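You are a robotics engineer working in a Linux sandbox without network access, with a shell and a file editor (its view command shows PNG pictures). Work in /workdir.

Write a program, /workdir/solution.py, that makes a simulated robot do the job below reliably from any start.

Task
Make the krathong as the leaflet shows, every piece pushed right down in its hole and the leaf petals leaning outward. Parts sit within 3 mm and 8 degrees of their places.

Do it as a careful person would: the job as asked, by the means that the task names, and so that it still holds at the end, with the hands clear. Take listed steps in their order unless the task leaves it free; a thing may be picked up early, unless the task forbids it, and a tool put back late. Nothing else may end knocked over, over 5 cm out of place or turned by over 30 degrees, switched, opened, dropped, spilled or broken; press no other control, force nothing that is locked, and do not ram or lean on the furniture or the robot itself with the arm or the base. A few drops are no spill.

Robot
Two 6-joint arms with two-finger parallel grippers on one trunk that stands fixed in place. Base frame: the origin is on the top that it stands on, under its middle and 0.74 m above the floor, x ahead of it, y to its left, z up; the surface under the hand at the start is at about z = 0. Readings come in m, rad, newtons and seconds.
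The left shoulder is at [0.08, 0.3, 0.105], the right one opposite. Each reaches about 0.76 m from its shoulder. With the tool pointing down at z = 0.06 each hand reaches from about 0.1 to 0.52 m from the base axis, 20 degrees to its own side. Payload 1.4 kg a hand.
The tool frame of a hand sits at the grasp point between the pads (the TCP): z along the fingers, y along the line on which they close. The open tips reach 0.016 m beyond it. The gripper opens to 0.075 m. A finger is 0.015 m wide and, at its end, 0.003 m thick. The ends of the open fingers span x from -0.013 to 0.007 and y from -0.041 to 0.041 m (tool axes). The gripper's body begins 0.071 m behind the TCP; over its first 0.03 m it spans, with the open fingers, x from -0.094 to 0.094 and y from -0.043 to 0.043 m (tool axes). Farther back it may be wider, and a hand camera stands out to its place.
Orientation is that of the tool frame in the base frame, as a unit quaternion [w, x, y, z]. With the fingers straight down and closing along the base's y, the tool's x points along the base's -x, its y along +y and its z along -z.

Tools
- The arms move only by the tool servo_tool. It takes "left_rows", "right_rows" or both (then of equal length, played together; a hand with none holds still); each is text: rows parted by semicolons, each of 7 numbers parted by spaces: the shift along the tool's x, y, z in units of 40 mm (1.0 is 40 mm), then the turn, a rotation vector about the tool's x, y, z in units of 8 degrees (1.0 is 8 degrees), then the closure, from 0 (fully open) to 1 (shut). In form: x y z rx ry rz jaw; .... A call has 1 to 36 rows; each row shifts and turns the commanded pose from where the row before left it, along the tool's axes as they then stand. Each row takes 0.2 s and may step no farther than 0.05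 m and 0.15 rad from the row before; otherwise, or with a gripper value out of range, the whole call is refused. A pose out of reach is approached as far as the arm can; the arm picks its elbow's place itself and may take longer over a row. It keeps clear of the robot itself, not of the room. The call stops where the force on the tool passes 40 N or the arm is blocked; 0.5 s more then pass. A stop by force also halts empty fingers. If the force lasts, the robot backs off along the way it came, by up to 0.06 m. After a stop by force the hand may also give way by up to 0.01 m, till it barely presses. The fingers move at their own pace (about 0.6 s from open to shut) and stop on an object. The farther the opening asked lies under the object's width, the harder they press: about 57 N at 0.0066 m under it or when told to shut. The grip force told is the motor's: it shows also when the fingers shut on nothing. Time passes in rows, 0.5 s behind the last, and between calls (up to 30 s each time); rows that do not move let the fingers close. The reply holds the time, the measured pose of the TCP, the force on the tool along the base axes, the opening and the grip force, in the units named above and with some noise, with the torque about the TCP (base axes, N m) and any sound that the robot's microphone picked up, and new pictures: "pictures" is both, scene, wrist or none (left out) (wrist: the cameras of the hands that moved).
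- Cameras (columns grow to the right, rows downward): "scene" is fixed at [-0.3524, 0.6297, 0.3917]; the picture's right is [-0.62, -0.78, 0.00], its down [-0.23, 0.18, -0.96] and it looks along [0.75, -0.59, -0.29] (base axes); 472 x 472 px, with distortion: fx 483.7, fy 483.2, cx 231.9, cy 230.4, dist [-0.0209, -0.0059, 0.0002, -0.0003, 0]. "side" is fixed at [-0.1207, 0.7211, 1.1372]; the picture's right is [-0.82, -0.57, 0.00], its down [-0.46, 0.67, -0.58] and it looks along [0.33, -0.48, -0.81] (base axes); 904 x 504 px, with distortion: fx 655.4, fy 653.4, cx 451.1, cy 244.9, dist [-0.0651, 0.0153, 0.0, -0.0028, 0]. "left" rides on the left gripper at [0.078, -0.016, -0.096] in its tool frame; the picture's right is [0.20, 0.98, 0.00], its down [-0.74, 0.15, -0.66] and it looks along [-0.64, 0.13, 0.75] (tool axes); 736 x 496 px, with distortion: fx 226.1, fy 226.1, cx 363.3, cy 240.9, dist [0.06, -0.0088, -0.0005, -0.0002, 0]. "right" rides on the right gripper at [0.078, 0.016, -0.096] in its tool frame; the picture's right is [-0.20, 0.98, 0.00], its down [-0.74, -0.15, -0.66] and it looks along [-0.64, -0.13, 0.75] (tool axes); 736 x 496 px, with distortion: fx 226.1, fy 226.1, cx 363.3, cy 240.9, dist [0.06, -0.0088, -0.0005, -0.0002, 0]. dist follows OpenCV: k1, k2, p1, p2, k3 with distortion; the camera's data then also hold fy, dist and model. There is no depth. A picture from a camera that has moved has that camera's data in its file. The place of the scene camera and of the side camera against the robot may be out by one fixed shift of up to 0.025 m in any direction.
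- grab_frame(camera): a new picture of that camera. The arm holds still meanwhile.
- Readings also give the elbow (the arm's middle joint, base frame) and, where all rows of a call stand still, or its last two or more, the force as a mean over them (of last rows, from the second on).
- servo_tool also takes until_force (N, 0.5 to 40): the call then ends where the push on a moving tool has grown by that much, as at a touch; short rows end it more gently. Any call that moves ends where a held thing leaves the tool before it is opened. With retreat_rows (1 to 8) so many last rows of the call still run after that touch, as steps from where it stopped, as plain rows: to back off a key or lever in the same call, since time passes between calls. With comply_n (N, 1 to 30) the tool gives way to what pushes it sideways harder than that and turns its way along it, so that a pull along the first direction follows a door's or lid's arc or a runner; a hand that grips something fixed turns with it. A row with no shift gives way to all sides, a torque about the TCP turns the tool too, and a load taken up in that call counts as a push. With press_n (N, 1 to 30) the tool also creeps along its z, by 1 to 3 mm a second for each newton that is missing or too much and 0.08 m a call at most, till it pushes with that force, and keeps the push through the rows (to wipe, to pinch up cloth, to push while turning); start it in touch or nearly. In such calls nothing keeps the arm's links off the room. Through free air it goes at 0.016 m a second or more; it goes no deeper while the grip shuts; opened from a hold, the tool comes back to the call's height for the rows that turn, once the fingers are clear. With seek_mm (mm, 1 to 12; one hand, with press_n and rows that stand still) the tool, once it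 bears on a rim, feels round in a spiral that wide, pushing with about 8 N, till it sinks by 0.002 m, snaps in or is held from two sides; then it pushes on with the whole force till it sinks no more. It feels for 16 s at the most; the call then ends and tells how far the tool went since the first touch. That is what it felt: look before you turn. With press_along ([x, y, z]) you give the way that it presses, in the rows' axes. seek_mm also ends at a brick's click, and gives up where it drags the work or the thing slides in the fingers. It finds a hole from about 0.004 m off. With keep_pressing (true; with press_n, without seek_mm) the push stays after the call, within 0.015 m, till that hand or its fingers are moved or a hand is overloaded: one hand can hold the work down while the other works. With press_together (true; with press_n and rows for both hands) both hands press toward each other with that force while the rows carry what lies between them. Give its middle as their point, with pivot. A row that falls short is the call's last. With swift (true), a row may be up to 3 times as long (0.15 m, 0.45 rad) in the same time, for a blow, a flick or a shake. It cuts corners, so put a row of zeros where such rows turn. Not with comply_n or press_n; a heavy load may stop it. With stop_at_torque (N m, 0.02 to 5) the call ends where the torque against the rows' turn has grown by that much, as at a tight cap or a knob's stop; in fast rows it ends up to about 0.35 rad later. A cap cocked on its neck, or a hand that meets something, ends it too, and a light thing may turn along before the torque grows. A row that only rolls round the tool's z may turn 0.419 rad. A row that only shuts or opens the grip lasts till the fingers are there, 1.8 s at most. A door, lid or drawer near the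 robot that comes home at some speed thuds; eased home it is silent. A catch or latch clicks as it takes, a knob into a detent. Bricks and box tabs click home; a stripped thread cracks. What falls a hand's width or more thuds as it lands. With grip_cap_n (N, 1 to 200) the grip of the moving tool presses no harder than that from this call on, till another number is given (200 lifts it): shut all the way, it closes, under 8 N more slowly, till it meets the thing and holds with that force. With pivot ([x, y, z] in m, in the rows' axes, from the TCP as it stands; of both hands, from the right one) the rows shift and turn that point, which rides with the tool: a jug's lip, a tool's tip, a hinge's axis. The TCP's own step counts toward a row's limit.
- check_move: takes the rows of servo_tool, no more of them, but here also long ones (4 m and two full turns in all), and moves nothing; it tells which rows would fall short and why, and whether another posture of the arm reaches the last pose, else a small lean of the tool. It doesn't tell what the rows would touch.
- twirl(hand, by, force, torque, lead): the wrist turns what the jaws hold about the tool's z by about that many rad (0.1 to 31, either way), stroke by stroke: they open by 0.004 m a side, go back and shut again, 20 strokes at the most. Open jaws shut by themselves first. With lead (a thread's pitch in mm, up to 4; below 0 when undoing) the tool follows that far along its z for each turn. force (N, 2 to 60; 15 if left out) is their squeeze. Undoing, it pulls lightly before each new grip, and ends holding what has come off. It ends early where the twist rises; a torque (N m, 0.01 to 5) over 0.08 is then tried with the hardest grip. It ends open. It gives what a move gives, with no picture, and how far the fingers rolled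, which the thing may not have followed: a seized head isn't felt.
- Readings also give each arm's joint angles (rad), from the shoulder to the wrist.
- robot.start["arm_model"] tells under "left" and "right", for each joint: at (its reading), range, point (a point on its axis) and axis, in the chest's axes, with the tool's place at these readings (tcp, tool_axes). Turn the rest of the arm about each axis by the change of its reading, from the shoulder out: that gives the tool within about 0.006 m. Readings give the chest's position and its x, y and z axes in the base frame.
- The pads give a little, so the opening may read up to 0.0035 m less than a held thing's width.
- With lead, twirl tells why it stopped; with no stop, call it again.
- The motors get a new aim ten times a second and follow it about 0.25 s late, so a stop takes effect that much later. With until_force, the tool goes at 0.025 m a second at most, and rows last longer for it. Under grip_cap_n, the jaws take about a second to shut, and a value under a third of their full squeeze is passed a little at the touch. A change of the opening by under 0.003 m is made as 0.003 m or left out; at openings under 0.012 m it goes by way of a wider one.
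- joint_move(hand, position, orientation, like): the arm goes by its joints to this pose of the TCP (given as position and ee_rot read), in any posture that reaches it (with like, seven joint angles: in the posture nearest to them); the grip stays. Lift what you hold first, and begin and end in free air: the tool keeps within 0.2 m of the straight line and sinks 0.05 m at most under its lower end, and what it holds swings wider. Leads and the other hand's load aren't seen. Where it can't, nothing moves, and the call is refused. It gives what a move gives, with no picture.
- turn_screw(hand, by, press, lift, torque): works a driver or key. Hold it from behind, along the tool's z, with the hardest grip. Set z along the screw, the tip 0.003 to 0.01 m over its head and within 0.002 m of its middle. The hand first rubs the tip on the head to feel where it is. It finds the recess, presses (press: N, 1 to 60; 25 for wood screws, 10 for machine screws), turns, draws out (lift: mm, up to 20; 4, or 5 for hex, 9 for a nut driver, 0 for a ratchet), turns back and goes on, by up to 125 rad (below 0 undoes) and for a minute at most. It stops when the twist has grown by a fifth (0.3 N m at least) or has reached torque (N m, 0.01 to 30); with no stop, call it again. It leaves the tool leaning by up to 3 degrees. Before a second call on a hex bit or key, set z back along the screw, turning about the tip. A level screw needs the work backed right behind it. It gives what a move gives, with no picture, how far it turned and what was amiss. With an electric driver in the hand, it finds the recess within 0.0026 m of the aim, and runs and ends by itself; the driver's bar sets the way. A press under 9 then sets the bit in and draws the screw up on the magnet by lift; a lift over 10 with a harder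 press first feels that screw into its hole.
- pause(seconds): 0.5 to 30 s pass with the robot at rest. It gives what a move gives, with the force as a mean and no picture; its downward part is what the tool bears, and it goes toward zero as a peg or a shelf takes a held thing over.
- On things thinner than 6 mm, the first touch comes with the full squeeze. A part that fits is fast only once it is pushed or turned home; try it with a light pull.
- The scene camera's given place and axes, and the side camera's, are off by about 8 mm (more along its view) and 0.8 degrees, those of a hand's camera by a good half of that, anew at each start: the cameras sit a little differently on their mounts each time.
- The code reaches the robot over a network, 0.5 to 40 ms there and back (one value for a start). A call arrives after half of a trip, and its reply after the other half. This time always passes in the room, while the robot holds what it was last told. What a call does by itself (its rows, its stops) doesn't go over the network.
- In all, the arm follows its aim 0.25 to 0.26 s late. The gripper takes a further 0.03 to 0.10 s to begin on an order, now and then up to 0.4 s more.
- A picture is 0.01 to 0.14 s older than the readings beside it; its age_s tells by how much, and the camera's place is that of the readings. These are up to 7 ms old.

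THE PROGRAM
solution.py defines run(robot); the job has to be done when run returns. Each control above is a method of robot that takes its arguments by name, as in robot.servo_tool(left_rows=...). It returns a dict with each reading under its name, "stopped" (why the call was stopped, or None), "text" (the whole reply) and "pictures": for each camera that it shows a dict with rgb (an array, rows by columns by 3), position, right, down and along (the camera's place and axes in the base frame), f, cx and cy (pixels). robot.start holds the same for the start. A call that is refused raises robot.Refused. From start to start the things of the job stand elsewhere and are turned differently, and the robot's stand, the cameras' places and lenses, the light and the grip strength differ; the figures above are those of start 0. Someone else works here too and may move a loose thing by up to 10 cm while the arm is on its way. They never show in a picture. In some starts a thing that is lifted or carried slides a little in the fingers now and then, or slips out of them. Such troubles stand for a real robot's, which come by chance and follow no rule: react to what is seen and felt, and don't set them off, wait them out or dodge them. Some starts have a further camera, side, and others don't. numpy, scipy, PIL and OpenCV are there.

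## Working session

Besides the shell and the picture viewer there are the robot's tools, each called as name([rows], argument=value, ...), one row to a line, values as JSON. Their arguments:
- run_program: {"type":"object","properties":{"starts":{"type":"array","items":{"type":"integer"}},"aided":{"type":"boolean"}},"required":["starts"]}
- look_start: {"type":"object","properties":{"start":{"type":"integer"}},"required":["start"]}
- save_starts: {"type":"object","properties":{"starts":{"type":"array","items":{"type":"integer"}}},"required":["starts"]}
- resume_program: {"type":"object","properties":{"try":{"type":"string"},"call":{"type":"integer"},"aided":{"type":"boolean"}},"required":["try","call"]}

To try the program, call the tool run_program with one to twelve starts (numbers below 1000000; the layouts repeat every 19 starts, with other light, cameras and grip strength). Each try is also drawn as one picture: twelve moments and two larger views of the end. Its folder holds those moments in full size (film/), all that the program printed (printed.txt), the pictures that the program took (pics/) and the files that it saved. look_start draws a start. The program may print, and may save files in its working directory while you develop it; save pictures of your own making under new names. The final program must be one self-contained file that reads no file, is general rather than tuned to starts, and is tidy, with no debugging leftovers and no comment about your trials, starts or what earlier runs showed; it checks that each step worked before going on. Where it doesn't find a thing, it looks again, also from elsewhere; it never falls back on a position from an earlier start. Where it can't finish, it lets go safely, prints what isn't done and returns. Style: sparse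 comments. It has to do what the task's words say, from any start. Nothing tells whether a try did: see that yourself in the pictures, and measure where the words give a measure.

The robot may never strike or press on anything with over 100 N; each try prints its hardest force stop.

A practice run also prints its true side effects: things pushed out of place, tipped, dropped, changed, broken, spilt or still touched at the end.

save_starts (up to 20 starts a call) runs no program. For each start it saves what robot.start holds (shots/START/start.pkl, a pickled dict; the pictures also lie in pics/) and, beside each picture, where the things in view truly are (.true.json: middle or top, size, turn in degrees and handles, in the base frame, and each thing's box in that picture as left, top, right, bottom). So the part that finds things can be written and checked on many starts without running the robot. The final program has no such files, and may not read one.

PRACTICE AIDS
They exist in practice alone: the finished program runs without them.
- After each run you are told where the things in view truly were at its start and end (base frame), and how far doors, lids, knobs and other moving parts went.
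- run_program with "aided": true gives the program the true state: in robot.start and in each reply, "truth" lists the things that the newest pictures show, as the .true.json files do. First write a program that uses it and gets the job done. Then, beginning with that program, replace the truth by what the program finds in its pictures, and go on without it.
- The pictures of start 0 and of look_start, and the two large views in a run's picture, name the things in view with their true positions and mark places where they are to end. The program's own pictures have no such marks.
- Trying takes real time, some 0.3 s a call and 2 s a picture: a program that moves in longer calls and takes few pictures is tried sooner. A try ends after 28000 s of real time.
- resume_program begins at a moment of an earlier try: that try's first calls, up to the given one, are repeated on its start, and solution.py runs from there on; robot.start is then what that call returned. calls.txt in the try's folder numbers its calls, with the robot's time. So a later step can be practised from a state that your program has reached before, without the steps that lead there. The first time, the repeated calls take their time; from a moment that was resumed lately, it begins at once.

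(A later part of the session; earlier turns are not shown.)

run_program(starts=[21,23,25,26,27,30])

```text
start 21: the program ran to its end; ended at 2265 s after 1616 calls; force stops 0; side effects: none; picture: runs/046_start21/film.png
truly, at the start (base frame, m): krathong base middle [0.357, -0.113, 0.02], turned 82.0 degrees; marigold flower middle [0.472, -0.661, 0.019], turned 8.0 degrees; marigold flower middle [0.193, -0.48, 0.023], turned 39.0 degrees; marigold flower middle [0.183, -0.411, 0.023], turned -55.0 degrees; globe amaranth flower middle [0.343, -0.278, 0.031], turned 127.0 degrees; globe amaranth flower middle [0.288, -0.289, 0.031], turned -99.0 degrees; globe amaranth flower middle [0.318, -0.415, 0.031], turned 135.0 degrees; folded leaf petal middle [0.155, 0.261, 0.004], turned 23.0 degrees; folded leaf petal middle [0.18, 0.191, 0.006], turned -2.0 degrees; folded leaf petal middle [0.254, 0.04, 0.014], turned 120.0 degrees; folded leaf petal middle [0.3, 0.255, 0.027], turned 101.0 degrees; folded leaf petal middle [0.362, 0.195, 0.056], turned -90.0 degrees; folded leaf petal middle [0.386, 0.032, 0.012], turned -47.0 degrees; folded leaf petal middle [0.385, 0.269, 0.027], turned 92.0 degrees; folded leaf petal middle [0.447, 0.195, 0.056], turned -90.0 degrees; folded leaf petal middle [0.472, 0.07, 0.028], turned -98.0 degrees
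truly, at the end (base frame, m): krathong base middle [0.357, -0.113, 0.02], turned 82.0 degrees; marigold flower middle [0.406, -0.12, 0.046], turned 104.0 degrees; marigold flower middle [0.339, -0.068, 0.046], turned 84.0 degrees; marigold flower middle [0.328, -0.152, 0.046], turned 87.0 degrees; globe amaranth flower middle [0.378, -0.163, 0.045], turned -170.0 degrees; globe amaranth flower middle [0.304, -0.106, 0.045], turned -37.0 degrees; globe amaranth flower middle [0.391, -0.07, 0.045], turned 157.0 degrees; folded leaf petal middle [0.154, 0.261, 0.004], turned 23.0 degrees; folded leaf petal middle [0.444, -0.094, 0.067], turned -78.0 degrees; folded leaf petal middle [0.51, 0.026, 0.015], turned 155.0 degrees; folded leaf petal middle [0.354, -0.025, 0.067], turned 2.0 degrees; folded leaf petal middle [0.436, -0.154, 0.067], turned -118.0 degrees; folded leaf petal middle [0.311, 0.11, 0.013], turned 13.0 degrees; folded leaf petal middle [0.298, -0.048, 0.067], turned 42.0 degrees; folded leaf petal middle [0.331, -0.197, 0.067], turned 163.0 degrees; folded leaf petal middle [0.27, -0.101, 0.067], turned 83.0 degrees
Not done: 3 of 9 petal holes are not filled

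start 23: the program ran to its end; ended at 2556 s after 1833 calls; force stops 0; side effects: none; picture: runs/046_start23/film.png
truly, at the start (base frame, m): krathong base middle [0.314, -0.085, 0.02], turned -97.0 degrees; marigold flower middle [0.244, -0.293, 0.032], turned -139.0 degrees; marigold flower middle [0.158, -0.348, 0.023], turned 136.0 degrees; marigold flower middle [0.194, -0.444, 0.032], turned -72.0 degrees; globe amaranth flower middle [0.423, -0.257, 0.031], turned 10.0 degrees; globe amaranth flower middle [0.407, -0.478, 0.033], turned -170.0 degrees; globe amaranth flower middle [0.259, -0.418, 0.031], turned 94.0 degrees; folded leaf petal middle [0.141, 0.351, 0.009], turned 79.0 degrees; folded leaf petal middle [0.227, 0.245, 0.056], turned -90.0 degrees; folded leaf petal middle [0.174, 0.082, 0.012], turned 46.0 degrees; folded leaf petal middle [0.312, 0.33, 0.056], turned -90.0 degrees; folded leaf petal middle [0.267, 0.234, 0.013], turned -150.0 degrees; folded leaf petal middle [0.312, 0.16, 0.056], turned -90.0 degrees; folded leaf petal middle [0.385, 0.299, 0.033], turned -122.0 degrees; folded leaf petal middle [0.438, 0.232, 0.016], turned 162.0 degrees; folded leaf petal middle [0.317, 0.09, 0.011], turned 64.0 degrees
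truly, at the end (base frame, m): krathong base middle [0.314, -0.085, 0.02], turned -97.0 degrees; marigold flower middle [0.334, -0.13, 0.046], turned -69.0 degrees; marigold flower middle [0.343, -0.046, 0.046], turned 125.0 degrees; marigold flower middle [0.266, -0.08, 0.046], turned -75.0 degrees; globe amaranth flower middle [0.293, -0.036, 0.045], turned 65.0 degrees; globe amaranth flower middle [0.368, -0.091, 0.045], turned 12.0 degrees; globe amaranth flower middle [0.282, -0.129, 0.045], turned 165.0 degrees; folded leaf petal middle [0.14, 0.35, 0.009], turned 78.0 degrees; folded leaf petal middle [0.375, -0.15, 0.067], turned -136.0 degrees; folded leaf petal middle [0.34, -0.001, 0.067], turned -17.0 degrees; folded leaf petal middle [0.262, -0.156, 0.067], turned 143.0 degrees; folded leaf petal middle [0.262, 0.167, 0.016], turned 167.0 degrees; folded leaf petal middle [0.279, -0.004, 0.067], turned 23.0 degrees; folded leaf petal middle [0.402, -0.096, 0.067], turned -97.0 degrees; folded leaf petal middle [0.228, -0.106, 0.067], turned 103.0 degrees; folded leaf petal middle [0.235, -0.046, 0.067], turned 64.0 degrees
Not done: 2 of 9 petal holes are not filled

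start 25: the program ran to its end; ended at 2419 s after 1806 calls; force stops 0; side effects: none; picture: runs/046_start25/film.png
truly, at the start (base frame, m): krathong base middle [0.357, 0.042, 0.02], turned -88.0 degrees; marigold flower middle [0.402, -0.391, 0.032], turned -142.0 degrees; marigold flower middle [0.195, -0.242, 0.023], turned 2.0 degrees; marigold flower middle [0.195, -0.335, 0.023], turned -112.0 degrees; globe amaranth flower middle [0.447, -0.094, 0.022], turned 131.0 degrees; globe amaranth flower middle [0.317, -0.247, 0.031], turned 127.0 degrees; globe amaranth flower middle [0.411, -0.335, 0.031], turned 176.0 degrees; folded leaf petal middle [0.204, 0.421, 0.011], turned 113.0 degrees; folded leaf petal middle [0.207, 0.329, 0.012], turned 81.0 degrees; folded leaf petal middle [0.24, 0.212, 0.024], turned -81.0 degrees; folded leaf petal middle [0.362, 0.43, 0.056], turned -90.0 degrees; folded leaf petal middle [0.362, 0.345, 0.056], turned -90.0 degrees; folded leaf petal middle [0.353, 0.2, 0.023], turned -17.0 degrees; folded leaf petal middle [0.509, 0.488, 0.009], turned -36.0 degrees; folded leaf petal middle [0.481, 0.313, 0.016], turned -12.0 degrees; folded leaf petal middle [0.404, 0.155, 0.025], turned 139.0 degrees
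truly, at the end (base frame, m): krathong base middle [0.357, 0.042, 0.02], turned -88.0 degrees; marigold flower middle [0.382, 0.0, 0.046], turned -109.0 degrees; marigold flower middle [0.308, 0.04, 0.046], turned 117.0 degrees; marigold flower middle [0.38, 0.085, 0.046], turned 17.0 degrees; globe amaranth flower middle [0.411, 0.043, 0.045], turned 84.0 degrees; globe amaranth flower middle [0.331, -0.006, 0.045], turned -169.0 degrees; globe amaranth flower middle [0.328, 0.088, 0.045], turned -127.0 degrees; folded leaf petal middle [0.273, 0.07, 0.067], turned 71.0 degrees; folded leaf petal middle [0.315, -0.036, 0.067], turned 152.0 degrees; folded leaf petal middle [0.374, -0.045, 0.067], turned -168.0 degrees; folded leaf petal middle [0.426, -0.013, 0.067], turned -128.0 degrees; folded leaf petal middle [0.275, 0.009, 0.067], turned 112.0 degrees; folded leaf petal middle [0.445, 0.044, 0.067], turned -88.0 degrees; folded leaf petal middle [0.423, 0.1, 0.067], turned -49.0 degrees; folded leaf petal middle [0.37, 0.129, 0.067], turned -9.0 degrees; folded leaf petal middle [0.31, 0.117, 0.067], turned 32.0 degrees
The krathong is made.

start 26: the program ran to its end; ended at 2833 s after 2225 calls; force stops 0; side effects: none; picture: runs/046_start26/film.png
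truly, at the start (base frame, m): krathong base middle [0.27, -0.04, 0.02], turned -179.0 degrees; marigold flower middle [0.296, -0.251, 0.032], turned -176.0 degrees; marigold flower middle [0.195, -0.379, 0.023], turned 157.0 degrees; marigold flower middle [0.27, -0.435, 0.035], turned -90.0 degrees; globe amaranth flower middle [0.385, -0.255, 0.031], turned 127.0 degrees; globe amaranth flower middle [0.383, -0.415, 0.031], turned -65.0 degrees; globe amaranth flower middle [0.294, -0.314, 0.031], turned 115.0 degrees; folded leaf petal middle [0.212, 0.298, 0.014], turned -168.0 degrees; folded leaf petal middle [0.204, 0.214, 0.012], turned -138.0 degrees; folded leaf petal middle [0.277, 0.16, 0.056], turned -90.0 degrees; folded leaf petal middle [0.403, 0.238, 0.016], turned -148.0 degrees; folded leaf petal middle [0.391, 0.208, 0.016], turned -165.0 degrees; folded leaf petal middle [0.423, 0.098, 0.016], turned 92.0 degrees; folded leaf petal middle [0.475, 0.376, 0.013], turned -176.0 degrees; folded leaf petal middle [0.518, 0.261, 0.007], turned -31.0 degrees; folded leaf petal middle [0.481, 0.167, 0.02], turned 112.0 degrees
truly, at the end (base frame, m): krathong base middle [0.27, -0.04, 0.02], turned -179.0 degrees; marigold flower middle [0.312, -0.064, 0.046], turned 125.0 degrees; marigold flower middle [0.228, -0.065, 0.046], turned -74.0 degrees; marigold flower middle [0.269, 0.009, 0.046], turned -23.0 degrees; globe amaranth flower middle [0.223, -0.014, 0.045], turned -162.0 degrees; globe amaranth flower middle [0.316, -0.012, 0.045], turned -10.0 degrees; globe amaranth flower middle [0.27, -0.094, 0.045], turned -139.0 degrees; folded leaf petal middle [0.299, 0.043, 0.067], turned -19.0 degrees; folded leaf petal middle [0.271, -0.128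, 0.067], turned -179.0 degrees; folded leaf petal middle [0.357, -0.054, 0.067], turned -99.0 degrees; folded leaf petal middle [0.183, -0.057, 0.067], turned 100.0 degrees; folded leaf petal middle [0.345, 0.005, 0.067], turned -59.0 degrees; folded leaf petal middle [0.238, 0.042, 0.067], turned 21.0 degrees; folded leaf petal middle [0.192, 0.003, 0.067], turned 61.0 degrees; folded leaf petal middle [0.327, -0.107, 0.067], turned -138.0 degrees; folded leaf petal middle [0.213, -0.109, 0.067], turned 141.0 degrees
The krathong is made.

start 27: the program ran to its end; ended at 2674 s after 2097 calls; force stops 0; side effects: none; picture: runs/046_start27/film.png
truly, at the start (base frame, m): krathong base middle [0.309, -0.119, 0.02], turned 84.0 degrees; marigold flower middle [0.4, -0.366, 0.027], turned -91.0 degrees; marigold flower middle [0.173, -0.435, 0.023], turned -43.0 degrees; marigold flower middle [0.235, -0.449, 0.032], turned -97.0 degrees; globe amaranth flower middle [0.375, -0.28, 0.031], turned 35.0 degrees; globe amaranth flower middle [0.399, -0.424, 0.031], turned 171.0 degrees; globe amaranth flower middle [0.35, -0.652, 0.01], turned -53.0 degrees; folded leaf petal middle [0.219, 0.297, 0.016], turned -13.0 degrees; folded leaf petal middle [0.233, 0.249, 0.013], turned -12.0 degrees; folded leaf petal middle [0.277, 0.11, 0.056], turned -90.0 degrees; folded leaf petal middle [0.341, 0.357, 0.009], turned -58.0 degrees; folded leaf petal middle [0.362, 0.195, 0.056], turned -90.0 degrees; folded leaf petal middle [0.366, 0.038, 0.014], turned 77.0 degrees; folded leaf petal middle [0.416, 0.29, 0.029], turned -92.0 degrees; folded leaf petal middle [0.502, 0.151, 0.013], turned -7.0 degrees; folded leaf petal middle [0.437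, 0.11, 0.033], turned -93.0 degrees
truly, at the end (base frame, m): krathong base middle [0.309, -0.119, 0.02], turned 84.0 degrees; marigold flower middle [0.281, -0.159, 0.046], turned 81.0 degrees; marigold flower middle [0.29, -0.075, 0.046], turned -78.0 degrees; marigold flower middle [0.358, -0.125, 0.046], turned -135.0 degrees; globe amaranth flower middle [0.256, -0.114, 0.045], turned 96.0 degrees; globe amaranth flower middle [0.332, -0.169, 0.045], turned -135.0 degrees; globe amaranth flower middle [0.341, -0.076, 0.045], turned 21.0 degrees; folded leaf petal middle [0.248, -0.056, 0.067], turned 44.0 degrees; folded leaf petal middle [0.389, -0.158, 0.067], turned -116.0 degrees; folded leaf petal middle [0.303, -0.031, 0.067], turned 5.0 degrees; folded leaf petal middle [0.361, -0.048, 0.067], turned -37.0 degrees; folded leaf petal middle [0.346, -0.2, 0.067], turned -156.0 degrees; folded leaf petal middle [0.237, -0.169, 0.067], turned 125.0 degrees; folded leaf petal middle [0.395, -0.098, 0.067], turned -77.0 degrees; folded leaf petal middle [0.286, -0.205, 0.067], turned 164.0 degrees; folded leaf petal middle [0.222, -0.111, 0.067], turned 83.0 degrees
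The krathong is made.

start 30: the program ran to its end; ended at 2831 s after 2159 calls; force stops 0; side effects: none; picture: runs/046_start30/film.png
truly, at the start (base frame, m): krathong base middle [0.276, -0.087, 0.02], turned 83.0 degrees; marigold flower middle [0.242, -0.51, 0.023], turned -111.0 degrees; marigold flower middle [0.152, -0.399, 0.023], turned 144.0 degrees; marigold flower middle [0.221, -0.433, 0.035], turned -89.0 degrees; globe amaranth flower middle [0.332, -0.263, 0.031], turned -58.0 degrees; globe amaranth flower middle [0.269, -0.323, 0.022], turned 104.0 degrees; globe amaranth flower middle [0.283, -0.292, 0.031], turned -69.0 degrees; folded leaf petal middle [0.184, 0.249, 0.013], turned -179.0 degrees; folded leaf petal middle [0.134, 0.244, 0.004], turned -3.0 degrees; folded leaf petal middle [0.182, 0.063, 0.004], turned 111.0 degrees; folded leaf petal middle [0.312, 0.33, 0.056], turned -90.0 degrees; folded leaf petal middle [0.312, 0.245, 0.056], turned -90.0 degrees; folded leaf petal middle [0.368, 0.075, 0.004], turned -82.0 degrees; folded leaf petal middle [0.431, 0.354, 0.013], turned -180.0 degrees; folded leaf petal middle [0.375, 0.236, 0.032], turned -90.0 degrees; folded leaf petal middle [0.397, 0.16, 0.056], turned -90.0 degrees
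truly, at the end (base frame, m): krathong base middle [0.276, -0.087, 0.02], turned 83.0 degrees; marigold flower middle [0.247, -0.126, 0.046], turned 42.0 degrees; marigold flower middle [0.325, -0.093, 0.046], turned 126.0 degrees; marigold flower middle [0.257, -0.042, 0.046], turned 87.0 degrees; globe amaranth flower middle [0.298, -0.137, 0.045], turned 57.0 degrees; globe amaranth flower middle [0.309, -0.044, 0.045], turned -56.0 degrees; globe amaranth flower middle [0.223, -0.081, 0.045], turned -66.0 degrees; folded leaf petal middle [0.363, -0.067, 0.067], turned -77.0 degrees; folded leaf petal middle [0.311, -0.168, 0.067], turned -156.0 degrees; folded leaf petal middle [0.216, -0.023, 0.067], turned 42.0 degrees; folded leaf petal middle [0.329, -0.016, 0.067], turned -37.0 degrees; folded leaf petal middle [0.355, -0.127, 0.067], turned -117.0 degrees; folded leaf petal middle [0.272, 0.001, 0.067], turned 3.0 degrees; folded leaf petal middle [0.202, -0.136, 0.067], turned 123.0 degrees; folded leaf petal middle [0.251, -0.172, 0.067], turned 164.0 degrees; folded leaf petal middle [0.189, -0.077, 0.067], turned 83.0 degrees
The krathong is made.
```

```bash
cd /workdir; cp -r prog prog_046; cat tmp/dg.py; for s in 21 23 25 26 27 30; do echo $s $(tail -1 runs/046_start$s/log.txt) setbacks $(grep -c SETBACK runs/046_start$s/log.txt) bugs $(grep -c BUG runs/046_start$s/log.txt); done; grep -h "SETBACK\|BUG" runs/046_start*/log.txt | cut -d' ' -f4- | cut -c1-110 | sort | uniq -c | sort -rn
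```

```text
"""Digest of a run's log: dg.py RUN [from to]"""
import sys,re
a,b=(int(sys.argv[2]),int(sys.argv[3])) if len(sys.argv)>2 else (0,1e9);line='';recent=[]
for s in open('/workdir/runs/%s/log.txt'%sys.argv[1]):
    m=re.match(r'(\d+) +(.*)',s)
    if not m: continue
    n,t=int(m[1]),m[2]
    if not a<=n<=b or t.startswith('fix'): continue
    t=re.sub(r' \(\d+ s\)','',t);t=re.sub(r' +',' ',t)
    for x,y in (('marigold','mar'),('amaranth','ama'),('petal','pet'),('incense','inc'),('candle','can'),(' by left',' L'),(' by right',' R'),('== ',''),('SETBACK ',''),('work_on ',''),('carry_on ',''),(' tilt ',' t'),(' lean ',' l'),(' risk ',' r'),(' cost ',' c'),('closed ','cl '),('True ',''),("'",''),('++ SEATED','++')): t=t.replace(x,y)
    if t.startswith('closer'): t='closer '+t[t.index(') [')+2:]
    if t.startswith('cl '): t='cl '+t[7:]
    if t.startswith('mapped'): t=re.sub(r'np.int64|[()]','',t)
    key=re.sub(r'[-\d.]','',t)
    if key in recent[-2:] and key in recent[-4:-2] and not t.startswith(('pick','cl','++')): recent.append(key);line+='.';continue
    recent.append(key)
    if t.startswith('pick') or t.startswith('look again'): print(line);line=''
    line+=' |%d %s'%(n,t[:110])
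print(line)
21 1615 == end (4241 s, cpu 325) setbacks 8 bugs 0
23 1833 == end (4641 s, cpu 352) setbacks 8 bugs 0
25 1806 == end (4633 s, cpu 311) setbacks 3 bugs 0
26 2225 == end (5129 s, cpu 371) setbacks 3 bugs 0
27 2097 == end (5022 s, cpu 333) setbacks 2 bugs 0
30 2159 == end (5153 s, cpu 410) setbacks 7 bugs 0
      4 the petal is not where it was < work_on pick refit
      3 the petal has left the fingers < work_on carry_on upright check_hold
      1 the petal has turned in the fingers < work_on carry_on set_in lowest
      1 the petal has left the fingers < work_on pick check_hold
      1 the fingers missed the petal < work_on pick
      1 the fingers missed the incense < work_on pick
      1 the fingers missed the amaranth < work_on pick
      1 the base or a rack has been moved < work_on pick refit fix
      1 the amaranth is not where it was < work_on pick refit
      1 the amaranth has left the fingers < work_on carry_on upright check_hold
      1 something is in the way of the left hand < work_on shove settle
      1 something is in the way of the left hand < work_on pick settle
      1 row 6 (row 6: the arm would meet the robot's body; short by 0.003 m and 0.0 rad; another posture of the arm re
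      1 row 5 (row 5: the arm would meet the robot's body; short by 0.005 m and 0.017 rad; no clear posture reaches th
      1 row 4 (row 4: the arm would meet the other arm; short by 0.007 m and 0.017 rad; another posture of the arm rea
      1 row 33 (row 33: the arm would meet the robot's body; short by 0.003 m and 0.035 rad; no clear posture reaches 
      1 row 32, 33, 34, 35, 36 (row 32: the arm would meet the other arm; short by 0.012 m and 0.017 rad; another post
      1 row 3, 5, 6, 7, 8 (row 3: the arm would meet the robot's body; short by 0.006 m and 0.0 rad; no clear posture 
      1 row 3, 5 (row 3: the arm would meet the robot's body; short by 0.004 m and 0.0 rad; no clear posture reaches t
      1 row 3, 4, 5, 6, 7 (row 3: the arm would meet the robot's body; short by 0.003 m and 0.0 rad; no clear posture 
      1 row 3, 4 (row 3: the arm would meet the robot's body; short by 0.003 m and 0.0 rad; no clear posture reaches t
      1 row 2, 3, 4 (row 2: the arm would meet the other arm; short by 0.003 m and 0.0 rad; no clear posture reaches t
      1 row 2 (row 2: the arm would meet the other arm; short by 0.004 m and 0.0 rad) < work_on pick settle slide play
      1 row 1, 2, 5, 6 (row 1: the arm would meet the robot's body; short by 0.003 m and 0.0 rad; no clear posture rea
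      1 row 1 (row 1: the arm would meet the other arm; short by 0.003 m and 0.0 rad; another posture of the arm reach
      1 no place to lay the petal down < work_on carry_on lay_down
```

View /workdir/runs/046_start25/film.png

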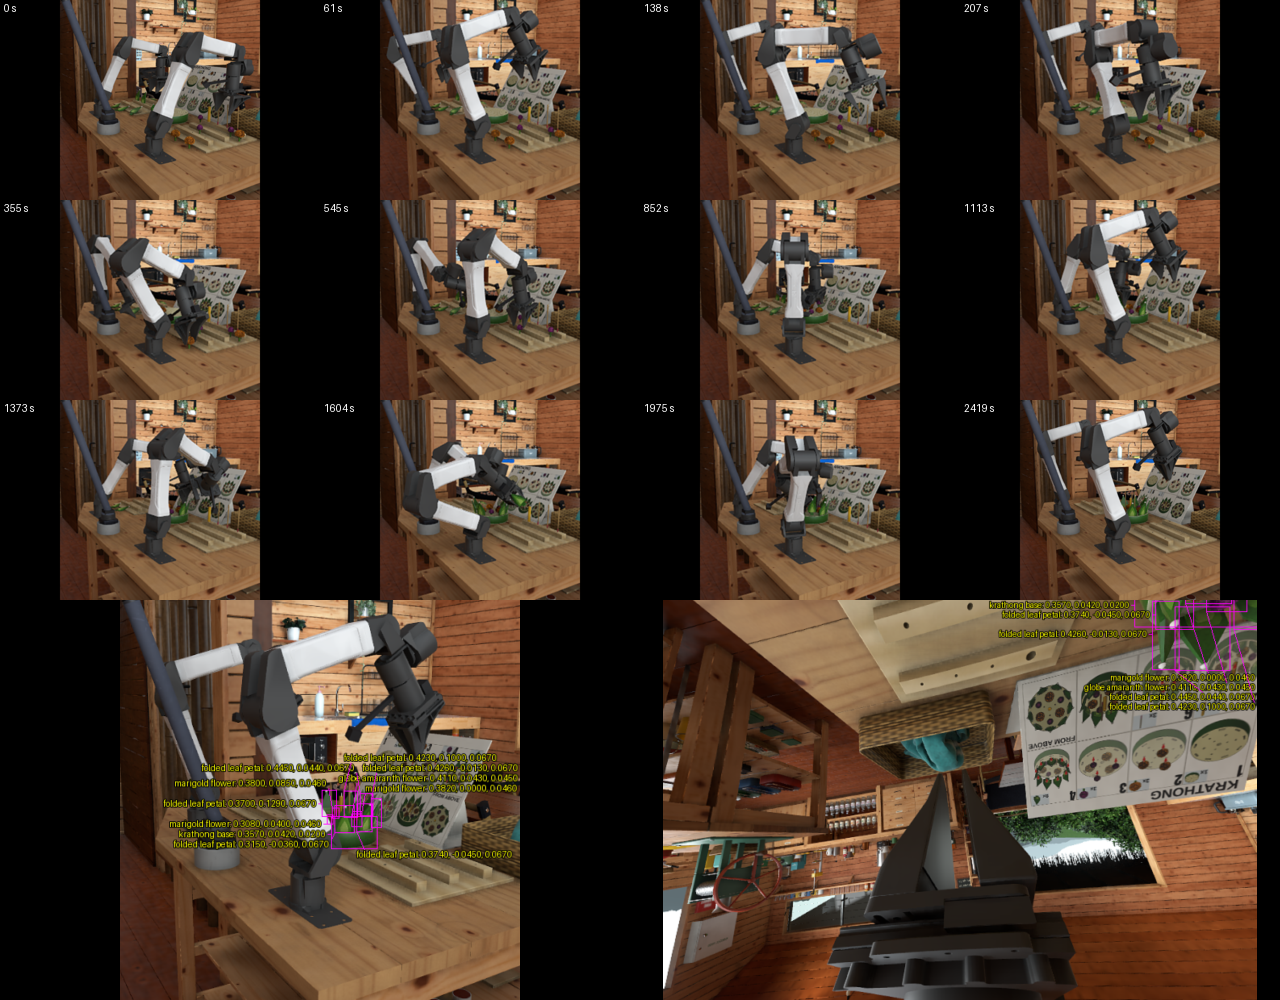

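```bash
cd /workdir && python3 tmp/dg.py 046_start21 | sed 's/, cpu [0-9]*)//g; s/ ([0-9]* s//g' | cut -c1-1300
```

```text
 |132 mapped {mar: 0, ama: 0, pet: 0, can: 0, inc: 0} 401 s, cpu 43
 |132 pick mar [ 0.18 -0.41 0.02] t1 R l-13 r0.1 c0.4 |145 cl s47.1/0.1 s34.2/0.9 s34.2/1.3 |149 set mar in 1 R l-9 |249 ++ 1 mar
 |254 pick mar [ 0.19 -0.48 0.02] t0 R l-13 r0.1 c0.4 |273 cl s47.1/0.1 s34.5/1.2 s34.5/1.4 |277 set mar in 0 R l-10 |321 ++ 0 mar
 |326 pick mar [ 0.47 -0.65 0.02] t89 R l69 r1.3 c3.6 |355 cl s46.5/0.0 s43.5/0.0 s47.4/0.0 s44.4/0.1 s34.5/0.5 s46.5/0.0 s43.5/0.1 s46.5/0.1 s43.5/0.1 s33.9/1.3 s33.9/1 |359 upright mar R l70 swing 94 c1.9 at [ 0.16 -0.07 0.12] |398 lean now -26 hold 2.4 |399 set mar in 2 R l-26 |429 ++ 2 mar
 |434 pick ama [ 0.28 -0.28 0.03] t0 R l-14 r0.2 c0.5 |451 cl s34.8/0.1 s23.1/1.6 s23.1/1.9 |455 set ama in 4 R l-11 |493 ++ 4 ama
 |498 pick ama [ 0.34 -0.27 0.03] t1 R l-16 r0.1 c0.5 |515 cl s35.1/0.0 s23.1/1.2 s23.4/0.7 |519 set ama in 5 R l-12 |553 ++ 5 ama
 |558 pick ama [ 0.31 -0.41 0.03] t0 R l-13 r0.2 c0.7 |579 cl s35.1/0.1 s23.4/1.0 s23.4/1.8 |583 set ama in 3 R l-11 |617 ++ 3 ama
 |622 pick pet [0.35 0.2 0.06] t0 L l-34 r0.3 c3.9 |639 cl s54.0/0.0 s51.0/0.0 s54.9/0.1 s41.7/2.6 s41.7/2.7 |645 set pet in 13 L l-34 |681 ++ 13 pet
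 |686 pick pet [0.44 0.2 0.06] t0 L l-39 r0.1 c4.2 |706 cl s54.6/0.1 s51.6/0.1 s54.6/0.2 s51.6/0.1 s42.0/6.3 s54.9/0.0 s41.4/3.3 s41.4/2.6 |712 set pet in 11 L l-36 |748 ++ 11 pet
 |753 pick pet [0.46 0.08 0.03] t89 L l54 r0.3 c4.5 |773 cl s55.5/0.0 s52.5/0.1 s55.5/0.0 s52.5/0.1 s43.5/10.7 s55.2/0.0 s43.5/1.4 s43.8/1.4 |777 set pet in 9 L l49 |807 ++ 9 pet
 |812 pick pet [0.28 0.26 0.03] t58 L l25 r0.2 c5.0 |836 cl s54.6/0.1 s51.6/0.0 s54.6/0.0 s51.6/0.0 s41.7/3.8 s41.4/3.1 |840 upright pet L l27 swing 51 c1.9 at [0.26 0.06 0.12] |873 lean now -20 hold 10.2 |874 set pet in 7 L l-20 |915 ++ 7 pet
 |920 pick pet [0.17 0.2 0. ] t74 R l-101 r0.8 c5.5 |941 cl s54.9/0.1 s42.0/3.3 s41.7/2.7 |945 upright pet R l-101 swing -77 c2.3 at [0.19 0.03 0.14] |982 lean now -20 hold 7.1 |983 set pet in 14 R l-20 |1019 ++ 14 pet
 |1024 pick pet [0.37 0.28 0.03] t58 L l28 r0.2 c5.6 |1039 cl s54.9/0.0 s40.8/3.4 s40.8/3.6 |1043 upright pet L l26 swing 50 c1.9 at [0.27 0.14 0.14] |1074 lean now -18 hold 10.0 |1075 set pet in 8 L l-18 |1105 ++ 8 pet
 |1110 pick pet [0.14 0.27 0. ] t77 R l-116 r1.0 c7.2 |1122 !! row 1 (row 1: the arm would meet the other arm; short by 0.003 m and 0.0 rad; another posture of the arm re
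 |1124 pick pet [0.37 0.04 0.01] t118 L l120 r1.2 c7.8 |1150 cl s54.0/0.1 s51.0/0.2 s54.9/0.0 s41.7/2.8 s41.7/3.2 |1153 call 1129 joint_move left |1154 upright pet L l115 swing 100 c2.0 at [0.3 0.09 0.2 ] |1190 !! the pet has left the fingers < upright check_hold |1208 closer [(pet, 0.82, 95), (pet, 0.86, 77)]
 |1209 pick pet [0.14 0.27 0. ] t77 R l-107 r2.0 c8.0 |1215 !! row 4 (row 4: the arm would meet the other arm; short by 0.007 m and 0.017 rad; another posture of the arm 
 |1216 pick pet [0.24 0.04 0.02] t95 R l-100 r2.3 c5.6 |1239 cl s54.3/0.1 s51.3/0.0 s55.2/0.1 s42.0/3.9 s42.0/2.6 |1243 upright pet R l-99 swing -75 c2.8 at [0.44 0.09 0.22] |1269 !! the pet has left the fingers < upright check_hold |1285 closer [(pet, 0.79, 99)]
 |1286 pick pet [0.14 0.27 0. ] t77 R l-124 r2.2 c8.6 |1302 !! row 2 (row 2: the arm would meet the other arm; short by 0.004 m and 0.0 rad) < pick settle slide play |1304 call 1302 right row 2 (row 2: the arm would meet the other arm; short by 0.004 m and 0.0 rad) [ 1.31 0.7 1.41 
 |1304 pick pet [0.14 0.27 0. ] t77 L l68 r2.7 c9.4 |1315 !! row 1, 2, 5, 6 (row 1: the arm would meet the robots body; short by 0.003 m and 0.0 rad; no clear posture r
 |1317 pick pet [0.14 0.27 0. ] t77 R l-108 r3.4 c9.4 |1323 !! row 2, 3, 4 (row 2: the arm would meet the other arm; short by 0.003 m and 0.0 rad; no clear posture reache
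 |1324 pick pet [0.14 0.27 0. ] t77 L l89 r3.2 c9.9 |1330 !! row 6 (row 6: the arm would meet the robots body; short by 0.003 m and 0.0 rad; another posture of the arm 
 |1331 pick can [ 0.41 -0.32 0.06] t0 R l-26 r0.1 c0.3 |1348 cl s12.3/9.8 |1354 set can in 15 R l-27 |1390 ++ 15 can
 |1395 pick inc [ 0.42 -0.37 0.07] t1 R l-33 r0.1 c0.4 |1412 cl s3.9/17.9 |1418 set inc in 17 R l-33 |1454 ++ 17 inc
 |1459 pick inc [ 0.43 -0.43 0.07] t1 R l-33 r0.1 c0.7 |1476 cl s3.9/18.9 |1482 set inc in 18 R l-31 |1518 ++ 18 inc
 |1523 pick inc [ 0.43 -0.49 0.07] t0 R l-32 r0.1 c0.8 |1544 cl s3.9/18.2 |1550 set inc in 16 R l-32 |1580 ++ 16 inc |1585 inspect 16 |1615 end
```

```bash
cd /workdir && sed -i 's/t=re.sub(r. \\(\\d+ s\\).,..,t)/t=re.sub(r" \\(\\d+ s[^)]*\\)","",t)/' tmp/dg.py && python3 tmp/dg.py 046_start23 500 2000 | cut -c1-1500
```

```text
 |512 closer [(pet, 0.82, 118), (ama, 0.70, 91)]
 |513 pick ama [0.19 0.03 0.01] t91 L l-82 r0.9 c3.2 |532 cl s35.1/0.0 s22.2/1.5 s22.2/1.6 |536 upright ama L l-83 swing -51 c2.2 at [0.4 0.11 0.13] |579 lean now -35 hold 3.5 |580 set ama in 3 L l-35 |661 ++ 3 ama
 |666 pick pet [0.31 0.17 0.06] t0 R l-39 r0.7 c3.6 |694 cl s54.9/0.1 s42.3/6.4 s54.6/0.0 s51.6/0.0 s54.6/0.0 s51.6/0.0 s42.6/8.1 s55.2/0.0 s43.2/4.8 s42.6/2.1 |700 set pet in 9 R l-40 |736 ++ 9 pet
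 |741 pick pet [0.31 0.34 0.06] t0 L l-28 r0.2 c3.9 |758 cl s54.9/0.1 s40.8/2.8 s40.8/2.6 |764 set pet in 12 L l-25 |803 ++ 12 pet
 |808 pick pet [0.23 0.25 0.06] t0 L l-30 r0.2 c3.9 |830 cl s54.9/0.0 s41.7/4.4 s55.5/0.0 s52.5/0.0 s55.5/0.0 s52.5/0.0 s42.0/3.0 s42.0/2.3 |836 set pet in 14 L l-27 |897 ++ 14 pet
 |902 pick pet [0.31 0.1 0.01] t70 L l39 r0.6 c4.6 |919 cl s54.0/0.0 s51.0/0.0 s54.9/0.1 s40.8/2.6 s40.8/2.8 |923 upright pet L l41 swing 73 c2.5 at [0.44 0.19 0.19] |968 lean now -26 hold 8.6 |969 set pet in 10 L l-26 |1003 ++ 10 pet
 |1008 pick pet [0.38 0.31 0.03] t76 L l-71 r0.5 c5.4 |1025 cl s54.9/0.1 s41.4/1.7 s41.4/2.2 |1029 upright pet L l-70 swing -38 c1.7 at [0.36 0.17 0.13] |1060 lean now -36 hold 6.1 |1061 set pet in 6 L l-36 |1104 ++ 6 pet
 |1109 pick pet [0.17 0.09 0.01] t118 L l-115 r0.6 c5.4 |1127 cl s54.6/0.0 s51.6/0.0 s54.6/0.0 s51.6/0.0 s42.0/2.6 s42.0/2.4 |1131 upright pet L l-114 swing -82 c2.5 at [0.39 0.17 0.18] |1181 lean now -52 hold 4.0 |1182 set pet in 8 L l-52 |1212 ++ 8 pet
 |1217 pick pet [0.43 0.24 0.02] t106 L l-82 r1.7 c6.8 |1240 cl s54.0/0.0 s51.0/0.2 s54.9/0.1 s41.7/2.9 s41.4/2.8 |1244 upright pet L l-80 swing -56 c2.6 at [0.16 0.02 0.19] |1298 lean now -23 hold 5.3 |1298 set pet in 11 L l-23 |1338 ++ 11 pet
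 |1343 pick pet [0.14 0.36 0.01] t85 L l92 r1.6 c8.1 |1347 !! row 3, 4 (row 3: the arm would meet the robots body; short by 0.003 m and 0.0 rad; no clear posture reaches
 |1348 pick pet [0.26 0.24 0.01] t77 L l-90 r2.9 c8.4 |1368 !! something is in the way of the left hand < pick settle
 |1370 pick pet [0.26 0.24 0.01] t77 L l-107 r3.3 c9.0 |1395 cl s51.3/0.1 s51.3/0.1 s42.9/6.5 s51.6/0.1 s51.6/0.1 s42.0/1.9 s42.0/0.8 |1399 !! the pet has left the fingers < pick check_hold |1420 closer [(pet, 0.79, 77)]
 |1421 pick pet [0.13 0.36 0.01] t84 L l86 r2.5 c9.0 |1425 !! row 3, 5, 6, 7, 8 (row 3: the arm would meet the robots body; short by 0.006 m and 0.0 rad; no clear postur
 |1427 pick pet [0.27 0.24 0.01] t77 R l36 r4.2 c8.8 |1448 cl False s51.0/0.0 s51.0/0.1 s0.0/13.9 |1449 !! the fingers missed the pet < pick |1469 closer [(pet, 0.83, 77)]
 |1470 pick pet [0.27 0.26 0.01] t77 L l-97 r4.1 c9.7 |1500 cl s50.1/0.0 s50.1/0.0 s44.4/1.3 s44.4/1.6 |1504 upright pet L l-95 swing -71 c2.2 at [0.25 0.12 0.22] |1534 !! the pet has left the fingers < upright check_hold |1550 closer [(pet, 0.91, 106)]
 |1551 pick pet [0.13 0.36 0.01] t84 L l95 r3.4 c10.0 |1555 !! row 3, 4, 5, 6, 7 (row 3: the arm would meet the robots body; short by 0.003 m and 0.0 rad; no clear postur
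 |1557 pick pet [0.13 0.36 0.01] t84 L l85 r4.2 c10.7 |1561 !! row 3, 5 (row 3: the arm would meet the robots body; short by 0.004 m and 0.0 rad; no clear posture reaches
 |1563 pick can [ 0.39 -0.26 0.06] t0 R l-25 r0.1 c0.3 |1578 cl s12.3/9.6 |1584 set can in 15 R l-26 |1618 ++ 15 can
 |1623 pick inc [ 0.39 -0.32 0.07] t1 R l-31 r0.0 c0.4 |1638 cl s3.9/22.3 |1644 set inc in 18 R l-32 |1674 ++ 18 inc
 |1679 pick inc [ 0.39 -0.43 0.07] t2 R l-33 r0.1 c0.5 |1696 cl s3.9/21.3 |1702 set inc in 17 R l-32 |1732 ++ 17 inc
 |1737 pick inc [ 0.39 -0.38 0.07] t2 R l-33 r0.1 c0.7 |1754 cl s3.9/22.3 |1760 set inc in 16 R l-32 |1796 ++ 16 inc |1801 inspect 17 |1833 end
```

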